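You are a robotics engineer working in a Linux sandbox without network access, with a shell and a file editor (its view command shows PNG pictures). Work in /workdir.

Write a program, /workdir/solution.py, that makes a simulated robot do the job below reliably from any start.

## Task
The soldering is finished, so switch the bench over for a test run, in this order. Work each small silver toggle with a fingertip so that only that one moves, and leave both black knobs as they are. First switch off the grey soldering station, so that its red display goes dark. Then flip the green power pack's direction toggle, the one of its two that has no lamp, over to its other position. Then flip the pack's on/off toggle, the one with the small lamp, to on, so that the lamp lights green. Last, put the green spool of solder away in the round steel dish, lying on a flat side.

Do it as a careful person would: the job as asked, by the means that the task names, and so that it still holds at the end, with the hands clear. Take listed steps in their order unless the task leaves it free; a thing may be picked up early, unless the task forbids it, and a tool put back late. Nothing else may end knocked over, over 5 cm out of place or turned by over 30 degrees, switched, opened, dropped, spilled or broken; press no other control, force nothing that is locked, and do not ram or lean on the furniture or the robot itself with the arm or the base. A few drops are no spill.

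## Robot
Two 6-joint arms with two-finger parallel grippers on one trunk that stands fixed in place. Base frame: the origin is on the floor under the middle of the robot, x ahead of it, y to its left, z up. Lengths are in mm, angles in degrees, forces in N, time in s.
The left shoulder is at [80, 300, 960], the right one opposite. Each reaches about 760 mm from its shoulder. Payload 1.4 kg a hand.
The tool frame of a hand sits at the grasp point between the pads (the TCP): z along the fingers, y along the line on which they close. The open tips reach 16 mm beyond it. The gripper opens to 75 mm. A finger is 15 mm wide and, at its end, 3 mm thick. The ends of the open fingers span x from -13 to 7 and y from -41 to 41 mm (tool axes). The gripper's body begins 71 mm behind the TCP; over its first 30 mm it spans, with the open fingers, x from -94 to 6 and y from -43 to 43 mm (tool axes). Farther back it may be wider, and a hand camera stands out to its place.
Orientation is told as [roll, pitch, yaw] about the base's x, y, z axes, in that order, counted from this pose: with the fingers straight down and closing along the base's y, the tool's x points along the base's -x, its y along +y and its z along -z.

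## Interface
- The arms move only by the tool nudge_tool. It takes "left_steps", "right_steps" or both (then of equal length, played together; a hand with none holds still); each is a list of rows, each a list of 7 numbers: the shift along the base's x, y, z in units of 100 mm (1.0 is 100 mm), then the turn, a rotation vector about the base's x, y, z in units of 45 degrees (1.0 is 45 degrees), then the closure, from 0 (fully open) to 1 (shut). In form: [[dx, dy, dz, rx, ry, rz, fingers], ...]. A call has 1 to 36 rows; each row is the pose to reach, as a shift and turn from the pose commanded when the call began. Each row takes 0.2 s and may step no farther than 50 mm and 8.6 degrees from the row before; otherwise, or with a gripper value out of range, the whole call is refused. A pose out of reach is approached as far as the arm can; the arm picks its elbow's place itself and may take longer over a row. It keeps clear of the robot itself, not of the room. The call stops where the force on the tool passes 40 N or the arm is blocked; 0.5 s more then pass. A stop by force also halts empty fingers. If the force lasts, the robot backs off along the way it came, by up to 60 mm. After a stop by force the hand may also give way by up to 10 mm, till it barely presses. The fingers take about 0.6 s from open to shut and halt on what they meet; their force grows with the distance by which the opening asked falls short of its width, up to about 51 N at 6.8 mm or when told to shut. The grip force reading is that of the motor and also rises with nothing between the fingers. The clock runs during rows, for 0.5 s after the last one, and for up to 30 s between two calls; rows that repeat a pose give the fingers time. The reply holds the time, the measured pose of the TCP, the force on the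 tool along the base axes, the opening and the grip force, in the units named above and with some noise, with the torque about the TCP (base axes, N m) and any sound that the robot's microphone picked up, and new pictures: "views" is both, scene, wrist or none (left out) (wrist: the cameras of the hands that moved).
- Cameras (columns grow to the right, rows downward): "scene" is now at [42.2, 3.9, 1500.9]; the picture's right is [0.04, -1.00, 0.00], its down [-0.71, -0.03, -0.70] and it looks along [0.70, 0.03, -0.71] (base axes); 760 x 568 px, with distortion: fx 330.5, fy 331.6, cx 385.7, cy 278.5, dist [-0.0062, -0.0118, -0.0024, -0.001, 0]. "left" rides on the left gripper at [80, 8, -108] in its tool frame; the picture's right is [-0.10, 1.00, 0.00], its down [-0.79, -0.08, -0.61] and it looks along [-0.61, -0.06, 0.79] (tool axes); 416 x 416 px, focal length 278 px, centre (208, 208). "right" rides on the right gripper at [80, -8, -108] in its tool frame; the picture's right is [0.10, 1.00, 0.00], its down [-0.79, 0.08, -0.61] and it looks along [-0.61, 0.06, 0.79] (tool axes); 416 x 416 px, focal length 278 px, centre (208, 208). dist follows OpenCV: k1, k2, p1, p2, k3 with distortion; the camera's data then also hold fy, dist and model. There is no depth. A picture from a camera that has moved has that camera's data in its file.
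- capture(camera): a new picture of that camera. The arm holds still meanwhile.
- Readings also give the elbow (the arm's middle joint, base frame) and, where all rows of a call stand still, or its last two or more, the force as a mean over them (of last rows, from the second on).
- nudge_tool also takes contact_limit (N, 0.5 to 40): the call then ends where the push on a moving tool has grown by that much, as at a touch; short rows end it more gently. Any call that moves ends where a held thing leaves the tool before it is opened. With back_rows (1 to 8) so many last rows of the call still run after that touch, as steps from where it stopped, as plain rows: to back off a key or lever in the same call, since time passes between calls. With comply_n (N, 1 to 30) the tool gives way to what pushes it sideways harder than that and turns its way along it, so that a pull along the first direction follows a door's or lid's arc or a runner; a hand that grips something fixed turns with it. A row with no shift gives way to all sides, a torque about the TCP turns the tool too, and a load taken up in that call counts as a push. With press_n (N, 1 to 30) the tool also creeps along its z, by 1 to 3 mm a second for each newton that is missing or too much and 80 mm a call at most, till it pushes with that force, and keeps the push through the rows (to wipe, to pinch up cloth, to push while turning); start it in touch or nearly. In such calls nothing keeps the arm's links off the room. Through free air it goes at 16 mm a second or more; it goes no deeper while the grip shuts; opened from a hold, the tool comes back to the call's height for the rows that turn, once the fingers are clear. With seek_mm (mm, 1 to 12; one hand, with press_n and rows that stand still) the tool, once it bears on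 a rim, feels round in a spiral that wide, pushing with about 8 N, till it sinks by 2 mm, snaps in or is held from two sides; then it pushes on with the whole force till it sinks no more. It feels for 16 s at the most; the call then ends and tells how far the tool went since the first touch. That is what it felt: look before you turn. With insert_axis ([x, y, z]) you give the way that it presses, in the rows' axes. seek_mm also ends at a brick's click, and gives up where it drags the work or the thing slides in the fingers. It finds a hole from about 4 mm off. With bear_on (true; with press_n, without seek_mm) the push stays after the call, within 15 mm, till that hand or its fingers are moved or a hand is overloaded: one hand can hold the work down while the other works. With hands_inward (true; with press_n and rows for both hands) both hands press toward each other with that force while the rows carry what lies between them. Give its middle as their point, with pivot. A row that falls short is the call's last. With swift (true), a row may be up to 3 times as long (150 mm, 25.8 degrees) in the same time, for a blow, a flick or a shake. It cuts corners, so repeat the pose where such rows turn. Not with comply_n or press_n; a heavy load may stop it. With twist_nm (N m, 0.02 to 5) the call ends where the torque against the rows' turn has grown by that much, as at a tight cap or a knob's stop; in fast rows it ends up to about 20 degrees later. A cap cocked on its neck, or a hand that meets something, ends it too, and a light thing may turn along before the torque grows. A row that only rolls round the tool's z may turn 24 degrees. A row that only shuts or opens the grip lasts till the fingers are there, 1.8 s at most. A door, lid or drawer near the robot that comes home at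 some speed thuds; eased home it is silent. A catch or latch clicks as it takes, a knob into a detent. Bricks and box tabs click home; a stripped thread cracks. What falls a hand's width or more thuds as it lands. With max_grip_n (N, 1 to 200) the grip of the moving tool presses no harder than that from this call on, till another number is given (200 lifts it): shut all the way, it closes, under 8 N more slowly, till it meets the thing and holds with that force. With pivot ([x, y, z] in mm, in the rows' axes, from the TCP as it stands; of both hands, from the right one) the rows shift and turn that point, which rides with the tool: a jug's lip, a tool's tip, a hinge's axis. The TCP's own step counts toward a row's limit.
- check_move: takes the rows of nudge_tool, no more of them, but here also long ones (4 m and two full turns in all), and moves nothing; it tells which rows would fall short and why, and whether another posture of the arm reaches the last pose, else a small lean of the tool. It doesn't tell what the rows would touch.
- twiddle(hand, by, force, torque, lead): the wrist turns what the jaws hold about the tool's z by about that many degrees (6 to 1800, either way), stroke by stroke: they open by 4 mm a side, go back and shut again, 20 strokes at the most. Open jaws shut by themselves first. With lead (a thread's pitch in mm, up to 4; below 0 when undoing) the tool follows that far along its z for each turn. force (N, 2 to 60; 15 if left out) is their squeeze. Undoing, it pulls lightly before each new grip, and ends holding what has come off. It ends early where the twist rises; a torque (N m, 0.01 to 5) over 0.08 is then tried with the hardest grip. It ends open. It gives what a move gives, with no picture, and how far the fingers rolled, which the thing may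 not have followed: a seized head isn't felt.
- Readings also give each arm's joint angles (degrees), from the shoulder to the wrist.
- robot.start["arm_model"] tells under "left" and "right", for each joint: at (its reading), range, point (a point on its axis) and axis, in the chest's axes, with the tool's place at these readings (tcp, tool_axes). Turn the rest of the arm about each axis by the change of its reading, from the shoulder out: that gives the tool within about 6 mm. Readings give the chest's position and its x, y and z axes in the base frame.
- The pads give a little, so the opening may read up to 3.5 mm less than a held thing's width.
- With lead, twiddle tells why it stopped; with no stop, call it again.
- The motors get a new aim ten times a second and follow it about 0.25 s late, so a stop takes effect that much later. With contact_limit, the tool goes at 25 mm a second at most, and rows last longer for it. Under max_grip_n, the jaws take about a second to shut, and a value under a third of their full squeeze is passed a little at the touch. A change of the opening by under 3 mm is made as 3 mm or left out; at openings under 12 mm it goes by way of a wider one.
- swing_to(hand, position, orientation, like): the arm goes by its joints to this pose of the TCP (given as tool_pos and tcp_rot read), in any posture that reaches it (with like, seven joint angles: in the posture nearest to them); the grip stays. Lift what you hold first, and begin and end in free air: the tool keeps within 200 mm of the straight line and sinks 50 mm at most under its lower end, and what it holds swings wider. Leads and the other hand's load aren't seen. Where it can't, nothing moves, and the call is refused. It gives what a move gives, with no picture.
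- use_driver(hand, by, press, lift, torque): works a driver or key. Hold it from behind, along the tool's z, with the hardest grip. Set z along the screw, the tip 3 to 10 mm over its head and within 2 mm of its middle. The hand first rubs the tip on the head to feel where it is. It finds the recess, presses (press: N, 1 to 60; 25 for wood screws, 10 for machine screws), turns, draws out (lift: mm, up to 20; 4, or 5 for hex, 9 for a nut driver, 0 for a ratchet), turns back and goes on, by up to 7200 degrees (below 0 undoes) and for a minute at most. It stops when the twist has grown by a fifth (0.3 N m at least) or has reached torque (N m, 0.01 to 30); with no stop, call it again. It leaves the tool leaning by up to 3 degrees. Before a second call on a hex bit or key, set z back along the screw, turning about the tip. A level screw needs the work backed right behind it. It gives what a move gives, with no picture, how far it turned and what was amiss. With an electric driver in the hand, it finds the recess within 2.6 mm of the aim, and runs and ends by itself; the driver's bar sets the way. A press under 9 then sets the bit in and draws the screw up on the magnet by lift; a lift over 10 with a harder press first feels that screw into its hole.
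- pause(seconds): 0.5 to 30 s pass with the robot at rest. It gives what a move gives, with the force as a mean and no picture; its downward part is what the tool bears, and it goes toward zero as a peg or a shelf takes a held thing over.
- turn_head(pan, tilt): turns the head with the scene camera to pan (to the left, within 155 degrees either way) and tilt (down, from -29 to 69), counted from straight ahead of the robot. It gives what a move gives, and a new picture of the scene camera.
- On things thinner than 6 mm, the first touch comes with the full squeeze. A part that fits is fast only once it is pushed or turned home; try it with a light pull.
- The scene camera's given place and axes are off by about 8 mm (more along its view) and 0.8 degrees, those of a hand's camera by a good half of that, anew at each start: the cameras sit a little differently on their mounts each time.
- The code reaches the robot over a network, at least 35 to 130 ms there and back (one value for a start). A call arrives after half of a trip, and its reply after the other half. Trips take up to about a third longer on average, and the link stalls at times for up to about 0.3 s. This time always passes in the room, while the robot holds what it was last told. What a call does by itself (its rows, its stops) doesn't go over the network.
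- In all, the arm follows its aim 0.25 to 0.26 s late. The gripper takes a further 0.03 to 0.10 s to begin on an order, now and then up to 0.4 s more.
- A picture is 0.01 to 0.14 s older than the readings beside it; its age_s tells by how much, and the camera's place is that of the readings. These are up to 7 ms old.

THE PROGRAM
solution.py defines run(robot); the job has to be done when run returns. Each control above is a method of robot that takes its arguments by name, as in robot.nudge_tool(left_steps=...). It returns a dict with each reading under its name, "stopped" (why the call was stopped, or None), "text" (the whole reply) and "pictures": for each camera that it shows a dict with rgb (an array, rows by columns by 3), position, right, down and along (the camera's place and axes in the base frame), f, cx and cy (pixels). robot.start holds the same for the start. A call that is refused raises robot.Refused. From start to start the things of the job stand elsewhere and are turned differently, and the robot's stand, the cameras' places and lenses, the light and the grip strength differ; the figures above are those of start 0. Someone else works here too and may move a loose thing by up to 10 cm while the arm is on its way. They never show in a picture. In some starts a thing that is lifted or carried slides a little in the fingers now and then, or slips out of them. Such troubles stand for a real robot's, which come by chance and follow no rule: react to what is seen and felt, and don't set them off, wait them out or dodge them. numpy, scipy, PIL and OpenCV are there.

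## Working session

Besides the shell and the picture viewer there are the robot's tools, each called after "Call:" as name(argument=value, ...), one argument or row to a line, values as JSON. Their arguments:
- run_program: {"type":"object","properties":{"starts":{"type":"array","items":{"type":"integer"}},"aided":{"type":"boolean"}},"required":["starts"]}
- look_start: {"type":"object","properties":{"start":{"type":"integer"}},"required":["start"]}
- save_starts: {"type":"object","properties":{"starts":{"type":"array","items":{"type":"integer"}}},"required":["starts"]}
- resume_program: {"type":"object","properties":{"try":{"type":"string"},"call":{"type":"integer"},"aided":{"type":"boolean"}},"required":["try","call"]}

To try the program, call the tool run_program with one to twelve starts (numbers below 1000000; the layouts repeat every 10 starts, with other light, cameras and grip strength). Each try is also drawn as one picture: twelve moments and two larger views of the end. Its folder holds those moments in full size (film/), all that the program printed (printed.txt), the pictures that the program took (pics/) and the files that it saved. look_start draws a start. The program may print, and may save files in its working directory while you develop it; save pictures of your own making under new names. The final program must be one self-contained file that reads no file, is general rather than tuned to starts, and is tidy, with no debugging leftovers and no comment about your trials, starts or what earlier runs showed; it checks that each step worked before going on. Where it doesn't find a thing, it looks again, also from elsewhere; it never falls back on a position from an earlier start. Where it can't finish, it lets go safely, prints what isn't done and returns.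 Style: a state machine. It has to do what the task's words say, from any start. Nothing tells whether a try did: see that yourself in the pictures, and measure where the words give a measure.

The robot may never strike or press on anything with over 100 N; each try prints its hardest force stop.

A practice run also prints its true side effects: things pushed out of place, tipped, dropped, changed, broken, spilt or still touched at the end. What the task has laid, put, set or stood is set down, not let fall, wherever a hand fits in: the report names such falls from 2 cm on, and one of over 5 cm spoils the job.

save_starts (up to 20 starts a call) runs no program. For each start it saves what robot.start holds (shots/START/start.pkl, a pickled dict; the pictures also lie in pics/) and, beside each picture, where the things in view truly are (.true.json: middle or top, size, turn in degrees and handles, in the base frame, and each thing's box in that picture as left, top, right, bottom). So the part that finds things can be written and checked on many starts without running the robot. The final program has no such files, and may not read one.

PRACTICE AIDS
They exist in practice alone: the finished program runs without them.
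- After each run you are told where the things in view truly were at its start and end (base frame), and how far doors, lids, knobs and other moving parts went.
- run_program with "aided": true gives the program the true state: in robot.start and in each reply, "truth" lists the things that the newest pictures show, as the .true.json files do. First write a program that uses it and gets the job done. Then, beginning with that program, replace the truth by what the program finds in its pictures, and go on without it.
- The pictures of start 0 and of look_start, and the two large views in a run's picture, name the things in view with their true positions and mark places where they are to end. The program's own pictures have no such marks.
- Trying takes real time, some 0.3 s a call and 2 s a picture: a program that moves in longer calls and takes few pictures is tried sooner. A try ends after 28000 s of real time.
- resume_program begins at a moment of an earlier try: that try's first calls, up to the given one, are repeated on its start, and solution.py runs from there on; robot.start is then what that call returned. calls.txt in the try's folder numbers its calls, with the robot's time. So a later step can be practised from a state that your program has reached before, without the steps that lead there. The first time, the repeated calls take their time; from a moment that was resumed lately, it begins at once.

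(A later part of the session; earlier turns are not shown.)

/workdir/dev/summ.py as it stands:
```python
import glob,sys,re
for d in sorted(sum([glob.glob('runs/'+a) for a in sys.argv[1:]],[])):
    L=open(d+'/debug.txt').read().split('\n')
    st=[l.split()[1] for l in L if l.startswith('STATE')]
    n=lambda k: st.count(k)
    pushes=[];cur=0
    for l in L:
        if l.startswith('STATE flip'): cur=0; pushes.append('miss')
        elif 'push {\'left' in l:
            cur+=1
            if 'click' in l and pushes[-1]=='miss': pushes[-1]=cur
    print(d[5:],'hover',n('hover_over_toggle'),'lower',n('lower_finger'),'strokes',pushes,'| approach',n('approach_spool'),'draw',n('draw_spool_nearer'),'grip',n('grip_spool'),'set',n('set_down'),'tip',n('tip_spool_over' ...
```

Call:
run_program(
  starts=[51,42,52,82],
)

```text
start 51: the program ran to its end; ended at 421 s after 233 calls; force stops 0; side effects: none; picture: runs/033_start51/film.png
truly, at the start (base frame, mm): direction switch middle [611.0, 42.0, 914.0], turned to -0.0 degrees (shut 0.0, open 40.0); power pack switch middle [580.0, 42.0, 914.0], turned to -0.0 degrees (shut 0.0, open 40.0); spool of solder middle [563.0, -305.0, 866.0], turned 66.0 degrees; parts dish top [570.0, -175.0, 864.0], turned 0.0 degrees; power pack cord middle [538.0, 298.0, 863.0]; power pack plug middle [520.0, 448.0, 960.0], turned 0.0 degrees; steel parts dish middle [570.0, -175.0, 871.0], turned 0.0 degrees; soldering station cord middle [690.0, 303.0, 862.0]; red feeder wire middle [546.0, 3.0, 854.0]; steel gluing weight middle [700.0, -150.0, 860.0], turned 0.0 degrees; black feeder wire middle [568.0, -4.0, 854.0]; power pack middle [640.0, 60.0, 876.0], turned 0.0 degrees; throttle knob middle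 [670.0, 58.0, 911.0], turned to 0.0 degrees (shut 0.0, open 270.0); brown box van middle [700.0, -69.0, 869.0], turned 0.0 degrees; medium track section middle [780.0, -215.0, 851.0], turned 0.0 degrees
truly, at the end (base frame, mm): soldering station switch middle [797.0, 53.0, 932.0], turned to -0.0 degrees (shut 0.0, open 40.0); direction switch middle [611.0, 50.0, 914.0], turned to 40.0 degrees (shut 0.0, open 40.0); power pack switch middle [580.0, 50.0, 914.0], turned to 40.0 degrees (shut 0.0, open 40.0); spool of solder middle [574.0, -166.0, 880.0], turned 86.0 degrees; parts dish top [570.0, -175.0, 864.0], turned 0.0 degrees; power pack cord middle [538.0, 298.0, 863.0]; steel parts dish middle [570.0, -175.0, 871.0], turned 0.0 degrees; soldering station cord middle [690.0, 303.0, 862.0]; power pack middle [640.0, 60.0, 876.0], turned 0.0 degrees; red feeder wire middle [546.0, 3.0, 854.0]; steel gluing weight middle [700.0, -150.0, 860.0], turned 0.0 degrees; black feeder wire middle [568.0, -4.0, 854.0]; throttle knob middle [670.0, 58.0, 911.0], turned to 0.0 degrees (shut 0.0, open 270.0); brown box van middle [700.0, -69.0, 869.0], turned 0.0 degrees; medium track section middle [780.0, -215.0, 851.0], turned 0.0 degrees
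truly, parts that move: direction switch turns from 0 (shut) to 40 (open) degrees: -0 at the start, -0 to 40 on the way, 40 at the end; power pack switch turns from 0 (shut) to 40 (open) degrees: -0 at the start, -0 to 40 on the way, 40 at the end; throttle knob turns from 0 (shut) to 270 (open) degrees: 0 at the start, 0 to 0 on the way, 0 at the end; temperature knob turns from 0 (shut) to 270 (open) degrees: 0 at the start, 0 to 0 on the way, 0 at the end; soldering station switch turns from 0 (shut) to 40 (open) degrees: 40 at the start, -0 to 40 on the way, -0 at the end
Setback in hover_over_spool: the hand's camera does not find the spool
! stopped stopped in row 8 (right hand): the held thing left the tool; the commanded pose is now the
Setback in grip_spool: stopped in row 8 (right hand): the held thing left the tool; the commanded pose is now the measured one
! stopped stopped in row 11 (right hand): the held thing left the tool; the commanded pose is now th
Setback in grip_spool: stopped in row 11 (right hand): the held thing left the tool; the commanded pose is now the measured one

start 42: the program ran to its end; ended at 265 s after 144 calls; force stops 0; side effects: none; picture: runs/033_start42/film.png
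truly, at the start (base frame, mm): direction switch middle [611.0, 42.0, 914.0], turned to -0.0 degrees (shut 0.0, open 40.0); spool of solder middle [740.0, -391.0, 866.0], turned 128.0 degrees; parts dish top [553.0, -203.0, 864.0], turned -169.0 degrees; power pack cord middle [538.0, 298.0, 863.0]; steel parts dish middle [553.0, -203.0, 871.0], turned -169.0 degrees; power pack plug middle [520.0, 448.0, 960.0], turned 0.0 degrees; soldering station cord middle [690.0, 303.0, 862.0]; red feeder wire middle [546.0, 3.0, 854.0]; steel gluing weight middle [700.0, -150.0, 860.0], turned 0.0 degrees; power pack middle [640.0, 60.0, 876.0], turned 0.0 degrees; black feeder wire middle [568.0, -4.0, 854.0]; throttle knob middle [670.0, 58.0, 911.0], turned to 0.0 degrees (shut 0.0, open 270.0); brown box van middle [700.0, -69.0, 869.0], turned 0.0 degrees; medium track section middle [780.0, -215.0, 851.0], turned 0.0 degrees
truly, at the end (base frame, mm): soldering station switch middle [797.0, 53.0, 932.0], turned to -0.0 degrees (shut 0.0, open 40.0); direction switch middle [611.0, 50.0, 914.0], turned to 40.0 degrees (shut 0.0, open 40.0); power pack switch middle [580.0, 50.0, 914.0], turned to 40.0 degrees (shut 0.0, open 40.0); spool of solder middle [539.0, -201.0, 880.0], turned -176.0 degrees; parts dish top [553.0, -203.0, 864.0], turned -170.0 degrees; power pack cord middle [538.0, 298.0, 863.0]; steel parts dish middle [553.0, -203.0, 871.0], turned -170.0 degrees; soldering station cord middle [690.0, 303.0, 862.0]; power pack middle [640.0, 60.0, 876.0], turned 0.0 degrees; red feeder wire middle [546.0, 3.0, 854.0]; steel gluing weight middle [700.0, -150.0, 860.0], turned 0.0 degrees; throttle knob middle [670.0, 58.0, 911.0], turned to 0.0 degrees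 (shut 0.0, open 270.0); black feeder wire middle [569.0, -3.0, 854.0]; brown box van middle [700.0, -69.0, 869.0], turned 0.0 degrees; medium track section middle [780.0, -215.0, 851.0], turned 0.0 degrees
truly, parts that move: direction switch turns from 0 (shut) to 40 (open) degrees: -0 at the start, -0 to 40 on the way, 40 at the end; throttle knob turns from 0 (shut) to 270 (open) degrees: 0 at the start, 0 to 0 on the way, 0 at the end; power pack switch turns from 0 (shut) to 40 (open) degrees: -0 at the start, -0 to 40 on the way, 40 at the end; temperature knob turns from 0 (shut) to 270 (open) degrees: 0 at the start, 0 to 0 on the way, 0 at the end; soldering station switch turns from 0 (shut) to 40 (open) degrees: 40 at the start, -0 to 40 on the way, -0 at the end

start 52: the program ran to its end; ended at 359 s after 194 calls; force stops 0; side effects: none; picture: runs/033_start52/film.png
truly, at the start (base frame, mm): spool of solder middle [740.0, -391.0, 866.0], turned 128.0 degrees; parts dish top [553.0, -203.0, 864.0], turned -169.0 degrees; power pack cord middle [538.0, 298.0, 863.0]; steel parts dish middle [553.0, -203.0, 871.0], turned -169.0 degrees; power pack plug middle [520.0, 448.0, 960.0], turned 0.0 degrees; soldering station cord middle [690.0, 303.0, 862.0]; red feeder wire middle [546.0, 3.0, 854.0]; steel gluing weight middle [700.0, -150.0, 860.0], turned 0.0 degrees; black feeder wire middle [568.0, -4.0, 854.0]; power pack middle [640.0, 60.0, 876.0], turned 0.0 degrees; throttle knob middle [670.0, 58.0, 911.0], turned to 0.0 degrees (shut 0.0, open 270.0); brown box van middle [700.0, -69.0, 869.0], turned 0.0 degrees; medium track section middle [780.0, -215.0, 851.0], turned 0.0 degrees
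truly, at the end (base frame, mm): soldering station switch middle [797.0, 53.0, 932.0], turned to -0.0 degrees (shut 0.0, open 40.0); direction switch middle [611.0, 50.0, 914.0], turned to 40.0 degrees (shut 0.0, open 40.0); power pack switch middle [580.0, 50.0, 914.0], turned to 40.0 degrees (shut 0.0, open 40.0); spool of solder middle [541.0, -198.0, 880.0], turned -173.0 degrees; parts dish top [553.0, -203.0, 864.0], turned -170.0 degrees; power pack cord middle [538.0, 298.0, 863.0]; steel parts dish middle [553.0, -203.0, 871.0], turned -170.0 degrees; soldering station cord middle [690.0, 303.0, 862.0]; power pack middle [640.0, 60.0, 876.0], turned 0.0 degrees; steel gluing weight middle [700.0, -150.0, 860.0], turned 0.0 degrees; red feeder wire middle [546.0, 3.0, 854.0]; black feeder wire middle [568.0, -4.0, 854.0]; throttle knob middle [670.0, 58.0, 911.0], turned to 0.0 degrees (shut 0.0, open 270.0); brown box van middle [700.0, -69.0, 869.0], turned 0.0 degrees; medium track section middle [780.0, -215.0, 851.0], turned 0.0 degrees
truly, parts that move: throttle knob turns from 0 (shut) to 270 (open) degrees: 0 at the start, 0 to 0 on the way, 0 at the end; direction switch turns from 0 (shut) to 40 (open) degrees: -0 at the start, -0 to 40 on the way, 40 at the end; power pack switch turns from 0 (shut) to 40 (open) degrees: -0 at the start, -0 to 40 on the way, 40 at the end; temperature knob turns from 0 (shut) to 270 (open) degrees: 0 at the start, 0 to 0 on the way, 0 at the end; soldering station switch turns from 0 (shut) to 40 (open) degrees: 40 at the start, -0 to 40 on the way, -0 at the end
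Setback in draw_spool_nearer: the hand's camera does not find the spool

start 82: the program ran to its end; ended at 264 s after 144 calls; force stops 0; side effects: none; picture: runs/033_start82/film.png
truly, at the start (base frame, mm): direction switch middle [611.0, 42.0, 914.0], turned to -0.0 degrees (shut 0.0, open 40.0); spool of solder middle [740.0, -391.0, 866.0], turned 128.0 degrees; parts dish top [553.0, -203.0, 864.0], turned -169.0 degrees; power pack cord middle [538.0, 298.0, 863.0]; steel parts dish middle [553.0, -203.0, 871.0], turned -169.0 degrees; power pack plug middle [520.0, 448.0, 960.0], turned 0.0 degrees; soldering station plug middle [630.0, 448.0, 960.0], turned 0.0 degrees; soldering station cord middle [690.0, 303.0, 862.0]; red feeder wire middle [546.0, 3.0, 854.0]; steel gluing weight middle [700.0, -150.0, 860.0], turned 0.0 degrees; power pack middle [640.0, 60.0, 876.0], turned 0.0 degrees; black feeder wire middle [568.0, -4.0, 854.0]; throttle knob middle [670.0, 58.0, 911.0], turned to 0.0 degrees (shut 0.0, open 270.0); brown box van middle [700.0, -69.0, 869.0], turned 0.0 degrees; medium track section middle [780.0, -215.0, 851.0], turned 0.0 degrees
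truly, at the end (base frame, mm): soldering station switch middle [797.0, 53.0, 932.0], turned to -0.0 degrees (shut 0.0, open 40.0); direction switch middle [611.0, 50.0, 914.0], turned to 40.0 degrees (shut 0.0, open 40.0); power pack switch middle [580.0, 50.0, 914.0], turned to 40.0 degrees (shut 0.0, open 40.0); spool of solder middle [540.0, -197.0, 880.0], turned -179.0 degrees; parts dish top [553.0, -203.0, 864.0], turned -170.0 degrees; power pack cord middle [538.0, 298.0, 863.0]; steel parts dish middle [553.0, -203.0, 871.0], turned -170.0 degrees; soldering station cord middle [690.0, 303.0, 862.0]; power pack middle [640.0, 60.0, 876.0], turned 0.0 degrees; red feeder wire middle [546.0, 3.0, 854.0]; steel gluing weight middle [700.0, -150.0, 860.0], turned 0.0 degrees; black feeder wire middle [569.0, -3.0, 854.0]; throttle knob middle [670.0, 58.0, 911.0], turned to 0.0 degrees (shut 0.0, open 270.0); brown box van middle [700.0, -69.0, 869.0], turned 0.0 degrees; medium track section middle [780.0, -215.0, 851.0], turned 0.0 degrees
truly, parts that move: direction switch turns from 0 (shut) to 40 (open) degrees: -0 at the start, -0 to 40 on the way, 40 at the end; throttle knob turns from 0 (shut) to 270 (open) degrees: 0 at the start, 0 to 0 on the way, 0 at the end; power pack switch turns from 0 (shut) to 40 (open) degrees: -0 at the start, -0 to 40 on the way, 40 at the end; temperature knob turns from 0 (shut) to 270 (open) degrees: 0 at the start, 0 to 0 on the way, 0 at the end; soldering station switch turns from 0 (shut) to 40 (open) degrees: 40 at the start, -0 to 40 on the way, -0 at the end
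```

```bash
cd /workdir && python3 dev/summ.py '033*'; for s in 51 42 52 82; do grep -E "push \{'left|STATE flip" runs/033_start$s/debug.txt | sed -E "s/np.float64//g; s/\{.*\}//" | awk '/STATE/{printf "\n"; next}{gsub(/\] \[.*\]/,"]"); sub(/ *push */,""); printf "%s", $0}' | head -4; done; echo; sed 's/array//g; s/np.float64//g' runs/033_start52/debug.txt | sed -n '/STATE survey_spool/,$p' | grep -vE "tail|choose|push" | cut -c1-110 | head -32
```

```text
033_start42 hover 3 lower 3 strokes [2, 4, 1] | approach 2 draw 1 grip 1 set 1 tip 0 rec 0 nones 1
033_start51 hover 5 lower 5 strokes ['miss', 'miss', 2, 2, 1] | approach 4 draw 0 grip 3 set 1 tip 0 rec 3 nones 2
033_start52 hover 4 lower 4 strokes [2, 'miss', 1, 1] | approach 4 draw 3 grip 1 set 1 tip 0 rec 1 nones 1
033_start82 hover 3 lower 3 strokes [2, 3, 1] | approach 2 draw 1 grip 1 set 1 tip 0 rec 0 nones 0

[ 1.4  1.4 -7.2] [ 0.8  2.7 -9.1] [ 0.4  3.7 -9.2] [ 0.4  4.6 -9.2] [-0.1  5.1 -9.2] [-0.3  5.6 -9.3] [-0.5 -2.1 -8.1] 
[ 0.9 10.8  6.7] [ 0.8 15.8  6.6] [ 0.9 15.2  6.6] 
[ 1.9 -2.4 -2.6] [ 1.8  6.3 -2.9] click[ 2.1  0.6 -2.2] 

[ 1.6 -2.1  2.1] [1.6 6.4 3.4] click[0.8 0.6 1.8] 
[ 0.9 -5.1 -2.8] [ 1.4 -4.4 -3. ] [ 1.  -3.3 -3. ] [-0.2  5.6 -1.4] click[1.1 1.3 1.3] 
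[ 0.5  4.8 -1.2] click[-0.1  0.5 -1. ] 
[-0.8 -5.3 -0.7] [-0.9  5.   0. ] click[-0.6  0.   0. ] 
[-1.  -4.6 -2.3] [-1.8 -3.3 -5.9] [-1.7 -2.9 -6. ] [-1.6 -2.5 -5.9] [-1.7 -2.3 -5.9] [-2.  -1.8 -5.6] [-4.8 -8.1 -2.1] 
[2.1 7.1 1.5] click[1.7 1.5 1.7] 

[-0.3 -5.3  2.2] [0.3 6.2 4. ] click[-0.1  1.5  4.2] 
[ 0.8 -5.  -1.2] [ 0.7 -4.5 -1.4] [ 1.2  6.2 -1.7] click[-0.7  0.7 -0.7] 
[ 1.7  3.4 -4.6] click[ 1.  -1.3 -3. ] 
STATE survey_spool 183.7
STATE withdraw 183.7
  pic 24 dish (([ 538.9, -202. ,  893.4]), ([-0.2,  0.2, -0. ]))
  spots [([ 721.9, -390.9,  877.4]), ([547.7,  82.3, 877.4]), ([1961. , -149.4,  877.4])]
STATE approach_spool 198.7
  mount [  82.4   -6.  -106.6]
  pic 29 spool (([ 747.4, -398.2,  863.9]), ([ 2. ,  0.7, -0.6]))
STATE hover_over_spool 218.1
STATE draw_spool_nearer 218.1
  pic 30 spool None
Setback in draw_spool_nearer: the hand's camera does not find the spool
STATE recover 223.8
STATE survey_spool 226.1
STATE withdraw 226.1
  pic 31 dish (([ 538. , -198.2,  895.8]), ([0.1, 0.2, 0. ]))
  spots [([ 747.9, -452. ,  879.8]), ([548.6,  86.5, 879.8]), ([558.4,  21.5, 879.8]), ([1963.6, -149. ,  879.
STATE approach_spool 240.8
  pic 32 spool (([ 781.7, -462.6,  864.3]), ([ 1.8,  0.3, -0.4]))
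STATE hover_over_spool 246.6
STATE draw_spool_nearer 246.6
  pic 33 spool (([ 787.4, -470.2,  868. ]), ([2.1, 0.8, 1.8]))
  pic 34 spool (([ 788. , -471.3,  869. ]), ([2.1, 1.1, 0.9]))
STATE approach_spool 270.4
  pic 35 spool (([ 679. , -438.4,  865.9]), ([1.4, 0.7, 0.7]))
STATE hover_over_spool 275.4
STATE draw_spool_nearer 275.4
  pic 36 spool (([ 682.4, -442.3,  868.2]), ([2.5, 1.1, 0.2]))
  pic 37 spool (([ 683.4, -443.1,  868.3]), ([2.5, 0.9, 0.8]))
STATE approach_spool 297.5
  pic 38 spool (([ 616.5, -425.7,  865.6]), ([1.2, 0.8, 0.1]))
STATE hover_over_spool 302.6
  pic 39 spool (([ 621.4, -429.3,  868. ]), ([2. , 0.8, 1.9]))
```

```bash
cd /workdir && ls src dev && wc -l src/*.py && cat build.sh && cat src/a_head.py src/g_job.py
```

```text
dev:
ba0.pkl
base.py
dbg.sh
debug_032.py
e.py
exp1.py
exp2.py
exp3.py
exp4.py
exp5.py
final_032.py
hand_views.py
joints.py
kin.py
logwrap.py
m1.png
o1.txt
o2.txt
pics.py
plotid.py
rect0.py
resume.py
resume2.py
rims.py
show.py
stops.py
sub.py
summ.py
t_body.py
t_cal.py
t_col.py
t_crop.py
t_dense.py
t_dish.py
t_dish2.py
t_first.py
t_fit.py
t_force.py
t_green.py
t_hand.py
t_insp.py
t_kin.py
t_lamp.py
t_lean.py
t_look.py
t_marks.py
t_nom.py
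t_over.py
t_plan.py
t_plan2.py
t_plan3.py
t_reach.py
t_scene.py
t_scene2.py
t_sd.py
t_sd2.py
t_sd3.py
t_stop.py
t_strokes.py
t_tail.py
t_tail2.py
t_tail3.py
t_track.py
t_track2.py
v.png
v1.png
v2.png
v3.png
v5.png
views.py
z0.png

src:
a_head.py
b_panel.py
c_arm.py
d_hand.py
e_toggle.py
f_spool.py
g_job.py
  138 src/a_head.py
  258 src/b_panel.py
  194 src/c_arm.py
  118 src/d_hand.py
   98 src/e_toggle.py
  167 src/f_spool.py
  466 src/g_job.py
 1439 total
cd /workdir; cat src/[a-g]_*.py dev/logwrap.py > solution.py
if [ "$1" = spool ]; then cat >> solution.py <<'F'
def _skip(self):
    for s in self.switches: s.done = True
    return self.survey_spool
Job.inspect_panel = _skip
F
fi
python3 -c "import solution"
"""Switch a model railway bench over from soldering to a test run.

Lengths are in mm and angles in degrees. A panel's frame has its origin in the
middle of its top plate, x along its lettering, y toward ON and z up.
"""
from copy import copy
from dataclasses import dataclass
from itertools import product

import cv2
import numpy as np
from scipy.optimize import least_squares, minimize
from scipy.spatial.transform import Rotation

UP = np.array([0.0, 0.0, 1.0])


class Trouble(Exception):
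    """A step could not be done; the text says why."""


# ---------------------------------------------------------------- geometry

def turn(vector):
    return Rotation.from_rotvec(vector, degrees=True).as_matrix()


def turn_between(start, end):
    return Rotation.from_matrix(end @ start.T).as_rotvec(degrees=True)


def ring(radius, z=0.0, count=36):
    a = np.linspace(0, 2 * np.pi, count, endpoint=False)
    return np.column_stack([radius * np.cos(a), radius * np.sin(a), np.full(count, z)])


@dataclass
class Pose:
    """A frame: its origin and its axes (as columns)."""
    p: np.ndarray
    R: np.ndarray

    def out(self, points):
        return np.asarray(points, float) @ self.R.T + self.p

    def into(self, points):
        return (np.asarray(points, float) - self.p) @ self.R

    def __matmul__(self, inner):
        left, _, right = np.linalg.svd(self.R @ inner.R)
        return Pose(self.out(inner.p), left @ right)

    def inverse(self):
        return Pose(-self.p @ self.R, self.R.T)

    def shifted(self, by):
        return Pose(self.p + by, self.R)

    def nudged(self, by):
        """Shifted by the first three numbers and turned by the last three."""
        return Pose(self.p + by[:3], turn(by[3:]) @ self.R)

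    @property
    def yaw(self):
        return np.degrees(np.arctan2(self.R[1, 0], self.R[0, 0]))


def level(position, yaw=0.0):
    return Pose(np.array(position, float), turn(UP * yaw))


class View:
    """A picture with its camera. `hidden` marks the pixels that the hand covers."""

    def __init__(self, picture, balance=1.0, pose=None):
        self.rgb = np.float32(np.asarray(picture["rgb"]) * balance)
        axes = np.column_stack([picture[k] for k in ("right", "down", "along")])
        self.pose = pose or Pose(np.array(picture["position"], float), axes)
        self.focal = np.array([picture["f"], picture.get("fy", picture["f"])])
        self.centre = np.array([picture["cx"], picture["cy"]]) - 0.5
        self.dist = np.array(picture.get("dist", np.zeros(5)), float)
        self.hidden = np.zeros(self.rgb.shape[:2], bool)

    def pixels(self, points):
        q = self.pose.into(points)
        x, y = np.moveaxis(q[..., :2] / np.maximum(q[..., 2:], 1.0), -1, 0)
        k1, k2, p1, p2, k3 = self.dist
        r = np.minimum(x * x + y * y, 3.0)
        gain = 1 + r * (k1 + r * (k2 + r * k3))
        return np.stack([x * gain + 2 * p1 * x * y + p2 * (r + 2 * x * x),
                         y * gain + 2 * p2 * x * y + p1 * (r + 2 * y * y)], -1) * self.focal + self.centre

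    def ray(self, pixel):
        """The line of sight through a pixel, per mm of depth."""
        flat = cv2.undistortPoints((np.reshape(pixel, (1, 1, 2)) - self.centre) / self.focal, np.eye(3), self.dist)
        return self.pose.R @ (*flat[0, 0], 1)

    def on_level(self, pixel, z):
        """Where the line of sight through a pixel meets the level plane at height z."""
        ray = self.ray(pixel)
        return self.pose.p + ray * (z - self.pose.p[2]) / min(ray[2], -1e-3)

    def read(self, image, pixels):
        """The values of an image at a grid of pixels, and which of these are in sight."""
        grid = np.float32(np.clip(pixels, -4000, 4000))
        return (cv2.remap(image, grid, None, cv2.INTER_LINEAR, borderMode=cv2.BORDER_REPLICATE),
                cv2.remap(np.uint8(~self.hidden), grid, None, cv2.INTER_NEAREST) > 0)

    def sample(self, image, points):
        return self.read(image, self.pixels(points))

    def hiding(self, points):
        """The same view, with all that lies behind the hull of these points hidden too."""
        covered, view = np.uint8(self.hidden), copy(self)
        fill_hull(covered, self.pixels(points), 1)
        view.hidden = covered > 0
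        return view


def blur(image, sigma):
    return cv2.GaussianBlur(image, (0, 0), sigma)


def white_balance(picture):
    """The gains that take a camera's colour cast out, from a picture of the mostly grey room."""
    rgb = blur(np.float32(picture["rgb"]), 1.5) + 1
    return np.median(rgb.mean(-1, keepdims=True) / rgb, axis=(0, 1))


def softened(misses):
    """Misses beyond 1 count for less and less."""
    return np.sign(misses) * np.sqrt(np.log1p(misses ** 2))


def fill_hull(image, pixels, value):
    hull = cv2.convexHull(np.int32(np.clip(pixels, -4000, 4000) * 16))
    cv2.fillConvexPoly(image, hull, value, shift=4)



# ---------------------------------------------------------------- the job

EASY_REACH = 14.0                       # reach to spare where the hand only looks
GRIP = np.array([-5.0, 0.0, 0.0])       # where the middle of the spool's upper face is held, tool frame
CARRY = DISH_HEIGHT + 20                # the spool travels this high over the bench


class Job:
    """A state machine: each state is a method that returns the next state, or None at the end."""
    HEAD_AIMS = ((0, 42), (-20, 48), (20, 48), (0, 30), (-40, 42))
    VIEW_SHIFTS = (0, -12, 12)
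    MOST_SETBACKS = 7

    def __init__(self, robot):
        self.robot = robot
        self.left, self.right = Arm(robot, "left"), Arm(robot, "right")
        self.switches = [
            Switch("switch off the soldering station", STATION, "power", -1,
                   lambda view, pose: not display_is_lit(view, pose)),
            Switch("flip the direction toggle", PACK, "direction", 0),
            Switch("switch on the power pack", PACK, "power", 1, lamp_is_lit)]
        self.placed = {}            # each panel with its level pose
        self.close = {}             # the same, as the left hand's camera sees them from where it is
        self.stroke = None
        self.drift = 0.0            # how far outward the fingertip strayed when it was last lowered
        self.spool = None           # the pose of the spool's visible face, where it lay last
        self.held = None            # the same in the tool frame, while the hand has it
        self.tail = None            # the bearing of the wire's end from the spool
        self.dish = None            # the pose of the dish's rim
        self.grasp = None           # the tool's pose for taking the spool
        self.rest = None            # the same for setting it down
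        self.stowed = False
        self.setbacks = 0           # since the last finished step
        self.tries = 0              # strokes or draws since the last finished step or setback

    def run(self):
        state = self.survey_panels
        while state:
            try:
                state = state()
            except (Trouble, self.robot.Refused) as trouble:
                print(f"Setback in {state.__name__}: {trouble}")
                self.setbacks, self.tries = self.setbacks + 1, 0
                state = (self.recover if self.setbacks <= self.MOST_SETBACKS
                         else self.give_up if self.setbacks <= self.MOST_SETBACKS + 2 else None)
        for switch in self.switches:
            if not switch.done:
                print(f"Not done: {switch.task}")
        if not self.stowed:
            print("Not done: put the spool in the dish")

    @property
    def switch(self):
        """The first switch that is still to be flipped."""
        return next((switch for switch in self.switches if not switch.done), None)

    @property
    def view_shift(self):
        """After a setback, things are looked at from another side."""
        return self.VIEW_SHIFTS[self.setbacks % len(self.VIEW_SHIFTS)]

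    def scenes(self):
        balance = white_balance(self.robot.start["pictures"]["scene"])
        for number in range(len(self.HEAD_AIMS)):
            pan, tilt = self.HEAD_AIMS[(number + self.setbacks) % len(self.HEAD_AIMS)]
            yield View(self.robot.turn_head(pan=pan, tilt=tilt)["pictures"]["scene"], balance)

    def count_try(self, failure):
        self.tries += 1
        if self.tries > 3:
            raise Trouble(failure)

    # -------- the toggles

    def survey_panels(self):
        """Find both panels from the head: the pack first, which tells how high the bench is."""
        home = self.left.home.p
        ahead = np.array([home[0] + 250, 0, home[2] + 65])
        for view in self.scenes():
            pack = spot_panel(view, PACK, ahead, ahead[2] - np.array([0, 50, 100]))
            station = pack and spot_panel(view, STATION, ahead, [pack.p[2] - PACK.size[2] + STATION.size[2]])
            if station:
                self.placed = {PACK.name: (PACK, pack), STATION.name: (STATION, station)}
                return self.inspect_panel
        raise Trouble("the power pack and the soldering station are not both in sight")

    def look_at_panel(self, tilt=2.0):
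        """A picture from the left hand, and the exact pose in it of the present switch's panel."""
        view, panel = self.left.look(), self.switch.panel
        guess = self.close[panel.name][1]
        pose = find_panel(view, panel, guess, tilt)
        if pose is None:
            raise Trouble(f"the hand's camera does not find the {panel.name}")
        fix = pose @ guess.inverse()
        self.close = {name: (other, fix @ place) for name, (other, place) in self.close.items()}
        return view, pose

    def inspect_panel(self):
        """Look at the present panel from close by, and see which of its switches are right."""
        arm, before = self.left, self.switch
        panel = before.panel
        if not arm.calibrated:
            calibrate(arm)
        offset, dip, roll = panel.vantage
        middle = self.placed[panel.name][1].p
        bearing = arm.linkage.bearing(middle)
        place = middle + turn(UP * bearing) @ np.add(offset, (0, self.view_shift, 0))
        arm.closure = 0.0
        arm.move(tool_at(place, hand_axes(bearing, dip, roll)), spare=EASY_REACH)
        self.close, self.stroke = dict(self.placed), None
        view, pose = self.look_at_panel(tilt=6.0)
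        self.placed = {name: (other, place.shifted(pose.p - middle)) for name, (other, place) in self.placed.items()}
        for switch in self.switches:
            if switch.panel is panel:
                switch.check(view, pose)
        if before.done:
            self.setbacks = self.tries = 0
        if self.switch is None:
            return self.survey_spool
        if self.switch.panel is not panel:
            return self.inspect_panel
        self.count_try("the toggle does not go over")
        return self.hover_over_toggle

    def replan_stroke(self):
        self.stroke = plan_stroke(self.left.linkage, self.close, self.switch, self.stroke)
        return self.stroke

    def hover_over_toggle(self):
        """Bring the fingertip over the start of its track, such that the shoulder alone can lower it there."""
        arm, stroke = self.left, self.replan_stroke()
        arm.closure = 1 - stroke.width / OPEN_WIDTH
        arm.move(stroke.tool_for(stroke.START, 45, -self.drift))
        arm.settle(arm.tool.out(TIP)[2] + 35 - stroke.progress(arm.tool)[2], within=8)
        for _ in range(7):
            self.look_at_panel()
            stroke = self.replan_stroke()
            beyond, along, above = stroke.progress(arm.tool)
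            if abs(beyond + self.drift) < 1.8 and abs(along - stroke.START) < 4 and above < 40:
                return self.lower_finger
            arm.move(stroke.tool_for(stroke.START, 28, -self.drift), step=10)
        raise Trouble("the fingertip does not come to its place over the toggle")

    def lower_finger(self):
        arm, stroke = self.left, self.stroke
        hovered = stroke.progress(arm.tool)[0]
        for _ in range(3):
            arm.settle(arm.tool.out(TIP)[2] - stroke.progress(arm.tool)[2])
            _, pose = self.look_at_panel()
            stroke = Stroke(arm.linkage, self.switch, pose, stroke.width, stroke.posture)
            beyond, _, above = stroke.progress(arm.tool)
            if stroke.will_catch(arm.tool) or abs(above) < 2:
                break
        self.stroke, self.drift = stroke, np.clip(beyond - hovered, -4, 4)
        if stroke.will_catch(arm.tool):
            return self.flip_toggle
        arm.rise(40)
        self.count_try("the fingertip does not come down beside the lever")
        return self.hover_over_toggle

    def flip_toggle(self):
        """Push ever harder until the toggle clicks, ease off, and lift the finger out.

        A finger that sinks down the lever is borne up. With no click, the next stroke goes
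        higher if this one was held up, and lower if it got past.
        """
        arm, switch, stroke = self.left, self.switch, self.stroke
        _, aimed, above = stroke.progress(arm.tool)
        for aim in range(13, 39, 5):
            reply = arm.push(left=stroke.way * (aim - aimed), up=np.clip(-above - 2, 0, 4))
            aimed, (_, along, above) = aim, stroke.progress(arm.tool)
            if "click" in reply["text"] or reply["stopped"] or along > stroke.END:
                break
        if "click" not in reply["text"]:
            switch.higher = np.clip(switch.higher + (2 if along < stroke.END else -2), -3, 3)
        if not reply["stopped"]:
            arm.push(left=stroke.way * (along - aimed - 6 * (along < 10)))
        arm.rise(50)
        return self.inspect_panel

    # -------- the spool

    def survey_spool(self):
        """Find the dish and the spool from the head, with the arms out of the way."""
        self.clear_view()
        beside = self.placed[PACK.name][1].p - UP * (PACK.size[2] - DISH_HEIGHT)
        for view in self.scenes():
            self.dish = find_dish(view, level(beside), 500, least=0.65)
            if self.dish is None:
                continue
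            spots = [place for place in green_spots(view, self.dish.p[2] - DISH_HEIGHT)
                     if gap_to_panels(place[None], self.placed.values()) > 30
                     and np.linalg.norm(place - self.right.linkage.points[1]) < 850]
            if spots:
                self.spool, self.tail = level(spots[self.setbacks // 2 % len(spots)]), None
                return self.approach_spool
        raise Trouble("the spool and the dish are not both in sight")

    def look_at_spool(self):
        """Find the spool in the hand's camera, and the dish too where it stands near."""
        view = self.right.look()
        spool = find_spool(view, self.spool.p, 180)
        if spool is None:
            raise Trouble("the hand's camera does not find the spool")
        self.spool = spool
        if is_flat(spool):
            self.tail = find_tail(view, spool) or self.tail
        if np.linalg.norm(spool.p - self.dish.p) < 200:
            self.dish = find_dish(view, Pose(self.dish.p, spool.R if is_flat(spool) else np.eye(3)), 60) or self.dish

    def spool_is_in_dish(self):
        return np.linalg.norm(self.dish.into(self.spool.p)[:2]) < DISH_RADIUS - SPOOL_RADIUS

    def gap_to_things(self, points, floor):
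        """The least distance to the panels, the dish, and the plane through `floor`."""
        x, y, z = self.dish.into(points).T
        to_wall = np.abs(np.hypot(x, y) - DISH_RADIUS + 3 - np.clip(z, -25, 0) * 0.4) - 3
        to_dish = np.hypot(np.maximum(to_wall, 0), np.maximum(z, 0)).min()
        return min(to_dish, floor.into(points)[:, 2].min(), gap_to_panels(points, self.placed.values()))

    def plan_over_spool(self, options, width):
        floor = self.spool @ level(-UP * SPOOL_HEIGHT)
        return choose_pose(self.right.linkage, options, width, lambda points: self.gap_to_things(points, floor))

    def plan_grasp(self):
        """Level jaws that reach well down both sides of the spool and miss its tail; None where they cannot."""
        bearing = self.right.linkage.bearing(self.spool.p)
        flattest = 52 if self.tries < 2 else 46         # a flat hand's camera gets a poor view of the dish

        def penalty(aside, dip):
            from_jaws = 90 if self.tail is None else (self.tail - bearing - aside) % 180 - 90
            return (((aside - 3 * self.view_shift) / 40) ** 2 + ((66 - dip) / 15) ** 2
                    + 8 * np.exp(-(from_jaws / 30) ** 4))

        return self.plan_over_spool((
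            (penalty(aside, dip), tool_at(self.spool.p, self.spool.R @ hand_axes(bearing + aside, dip, 0), GRIP))
            for aside, dip in product(range(-60, 61, 5), range(66, flattest - 1, -2))), OPEN_WIDTH)

    def plan_press(self):
        """Shut fingertips on top of the spool, with the camera turned aside from the bench."""
        bearing = self.right.linkage.bearing(self.spool.p)
        return self.plan_over_spool((
            ((8 - past) / 8 + (45 - dip) / 25,
             tool_at(self.spool.p + turn(UP * bearing)[:, 0] * past, self.spool.R @ hand_axes(bearing, dip, 80)))
            for past, dip in product((8, 2, -4, -10), range(44, 10, -2))), 0.0)

    def approach_spool(self):
        arm = self.right
        if not arm.calibrated:
            calibrate(arm)
        bearing = arm.linkage.bearing(self.spool.p) + 2 * self.view_shift
        arm.closure = 0.0
        place = self.spool.p + turn(UP * bearing) @ (-75, 0, 75)
        arm.move(tool_at(place, hand_axes(bearing, 64, 0)), spare=EASY_REACH)
        self.look_at_spool()
        if not is_flat(self.spool):
            return self.tip_spool_over
        return self.inspect_dish if self.spool_is_in_dish() else self.hover_over_spool

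    def tip_spool_over(self):
        """Topple a spool that stands on its rims: toward the middle of the dish, or else toward where it lay.

        The fingertip pushes on a rising slant, since a level push would only slide it.
        """
        arm, hull = self.right, self.spool.out(SPOOL_HULL)
        self.count_try("the spool does not come to lie flat")
        middle, way = hull.mean(0), self.spool.R[:, 2] * (1, 1, 0)
        inside = np.linalg.norm(self.dish.into(middle)[:2]) < DISH_RADIUS
        toward = (self.dish if inside else self.grasp or arm.home).p - middle
        way *= np.copysign(1 / np.linalg.norm(way), way @ toward)
        start = middle + way * (((hull - middle) @ way).min() - 17) + UP * (8 if inside else -4)
        arm.closure = 1.0
        finger = TIP - (7, 0, 0)
        arm.move(tool_at(start + UP * 65, hand_axes(arm.linkage.bearing(middle), 75, 0), finger), spare=EASY_REACH)
        arm.move(tool_at(start + UP * 45, arm.tool.R, finger), step=10.0)
        arm.settle(start[2], within=3)
        arm.move(arm.tool.shifted(way * 58 + UP * 38), step=8.0)
        arm.rise(40)
        self.spool = level(middle + way * SPOOL_RADIUS)
        return self.approach_spool

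    def hover(self, plan, point, above):
        """Bring the hand over a planned pose, such that the shoulder alone can lower it there.

        The plan is made anew after each look; the result is the pose to be reached, or None.
        """
        arm = self.right
        for number in range(6):
            goal = plan()
            if goal is None:
                return None
            landing = arm.linkage.swung(arm.tool, up=(goal.out(point) - arm.tool.out(point))[2], point=point)
            if (np.linalg.norm((goal.out(point) - landing.out(point))[:2]) < max(4, 2 + number)
                    and np.linalg.norm(turn_between(landing.R, goal.R)) < max(6, 4 + number)):
                return landing
            arm.move(arm.linkage.swung(goal, up=above + 15 * (number == 0)), step=20)
            self.look_at_spool()
        raise Trouble("the hand does not come to its place over the spool")

    def hover_over_spool(self):
        self.grasp = self.hover(self.plan_grasp, GRIP, 45)
        return self.grip_spool if self.grasp else self.draw_spool_nearer

    def draw_spool_nearer(self):
        """Slide a spool that lies too far off for a good grip toward the robot, under a fingertip."""
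        arm = self.right
        self.count_try("the spool does not come nearer")
        arm.closure = 1.0
        if self.hover(self.plan_press, TIP, 25) is None:
            raise Trouble("the spool is out of reach")
        arm.rise(self.spool.p[2] - arm.tool.out(TIP)[2])
        arm.push(up=-45)
        start = arm.tool
        outward, left, _ = turn(UP * arm.linkage.bearing(self.spool.p)).T
        stretch = np.clip(np.linalg.norm(self.spool.p - arm.linkage.points[1]) - 530, 60, 130)
        track = [tool_at(start.out(TIP) - outward * way, turn(left * way / 8) @ start.R)
                 for way in np.linspace(0, stretch, 21)[1:]]
        arm.send([arm.linkage.joints(pose) - arm.joints for pose in track])
        self.spool = self.spool.shifted(arm.tool.p - start.p)
        arm.push(up=35)
        arm.rise(60)
        return self.approach_spool

    def grip_spool(self):
        arm = self.right
        arm.settle(self.grasp.out(TIP)[2], within=3)
        spool = track_spool(arm.look(), self.spool)
        if spool is None:
            raise Trouble("the spool is not between the fingers")
        arm.settle(arm.tool.out(TIP)[2] + (spool.p - arm.tool.out(GRIP))[2], within=3)
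        arm.grip(0)
        self.spool, self.held = spool, arm.tool.inverse() @ spool
        self.look_at_load()
        if np.abs(self.held.p - GRIP).max() > 9:
            self.release()
            raise Trouble("the fingers have the spool by its edge only")
        self.dish = Pose(np.r_[self.dish.p[:2], spool.p[2] - SPOOL_HEIGHT + DISH_HEIGHT], spool.R)
        arm.settle(arm.tool.out(TIP)[2] + CARRY, within=8)
        return self.carry_spool

    def has_spool(self):
        if not -6 < self.right.width - 2 * SPOOL_RADIUS < 3:
            self.held = None
        return self.held is not None

    def check_hold(self):
        if not self.has_spool():
            raise Trouble("the spool is not in the fingers")

    def look_at_load(self):
        """See how the spool sits in the fingers. The picture comes back with the spool marked as hidden."""
        arm = self.right
        view = arm.look()
        self.check_hold()
        face = track_spool(view, arm.tool @ self.held)
        if face:
            self.held = arm.tool.inverse() @ face
        return view.hiding((arm.tool @ self.held).out(SPOOL_HULL))

    def plan_rest(self):
        """The pose in which the held spool lies flat in the middle of the dish."""
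        floor = self.dish @ level(UP * (DISH_FLOOR - DISH_HEIGHT))
        bearing = self.right.linkage.bearing(floor.p)
        dip = np.degrees(np.arcsin(-self.held.R[2, 2]))
        goal = choose_pose(self.right.linkage, (
            ((aside / 40) ** 2 + (tilt / 4) ** 2,
             tool_at(floor.out(UP * SPOOL_HEIGHT), floor.R @ hand_axes(bearing + aside, dip + tilt, 0), self.held.p))
            for aside, tilt in product(range(-60, 61, 10), range(-12, 13, 2))),
            60.0, lambda points: self.gap_to_things(points, self.dish @ level(-UP * DISH_HEIGHT)))
        if goal is None:
            raise Trouble("the hand cannot reach into the dish")
        return goal

    def carry_spool(self):
        arm = self.right
        for number in range(5):
            goal = self.plan_rest()
            over = arm.linkage.swung(goal, up=CARRY - DISH_FLOOR)
            if (number and np.linalg.norm((over.p - arm.tool.p)[:2]) < 9
                    and np.linalg.norm(turn_between(arm.tool.R, over.R)) < 8):
                self.rest = goal
                return self.set_down
            arm.glide(over)
            dish = find_dish(self.look_at_load(), self.dish, 130)
            if dish is None:
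                raise Trouble("the hand's camera does not find the dish")
            self.dish = dish
        raise Trouble("the hand does not come to its place over the dish")

    def lower_load(self, height):
        """Lower the held spool until it bears on something; return how far above `height` that is."""
        arm = self.right
        arm.rise(height + 4 - arm.tool.out(TIP)[2])
        arm.push(up=-6)
        for _ in range(8):
            before = arm.tool.p[2]
            arm.push(up=-10)
            if before - arm.tool.p[2] < 2.5:
                arm.push(up=12)
                return arm.tool.out(TIP)[2] - height
        raise Trouble("nothing bears the spool")

    def release(self):
        self.right.grip(2 * SPOOL_RADIUS + 14)
        self.held = None

    def set_down(self):
        above = self.lower_load(self.rest.out(TIP)[2])
        self.check_hold()
        if above > 15:
            raise Trouble("the spool does not come down to the floor of the dish")
        self.spool = self.right.tool @ self.held
        self.release()
        self.right.rise(45)
        return self.inspect_dish

    def inspect_dish(self):
        self.right.grip(OPEN_WIDTH)
        self.look_at_spool()
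        if not (is_flat(self.spool) and self.spool_is_in_dish()):
            raise Trouble("the spool does not lie flat in the dish")
        self.stowed = True
        return self.withdraw

    # -------- setbacks and the end

    def recover(self):
        """Put the spool back if the hand still has it, and begin the present step anew."""
        arm = self.right
        arm.wait()
        if self.has_spool():
            arm.settle(self.grasp.out(TIP)[2] + CARRY, within=8)
            arm.glide(arm.linkage.swung(self.grasp, up=CARRY))
            self.lower_load(self.grasp.out(TIP)[2])
            self.release()
        if self.stowed:
            return self.withdraw
        if self.switch is None:
            return self.survey_spool
        self.clear_view()
        return self.survey_panels

    def give_up(self):
        """Set the spool down on the spot if the hand still has it."""
        if self.has_spool():
            self.lower_load(self.grasp.out(TIP)[2])
            self.release()
        return self.withdraw

    def withdraw(self):
        for arm in (self.left, self.right):
            lift_clear(arm)
            arm.closure = 0.0
            arm.move(Pose(arm.home.p + UP * 130, hand_axes(0, 75, 0)))

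    def clear_view(self):
        """Withdraw both arms, and swing the right one out from between the head and the bench."""
        self.withdraw()
        arm = self.right
        arm.move(arm.linkage.swung(arm.tool, left=-200))


def run(robot):
    Job(robot).run()
```

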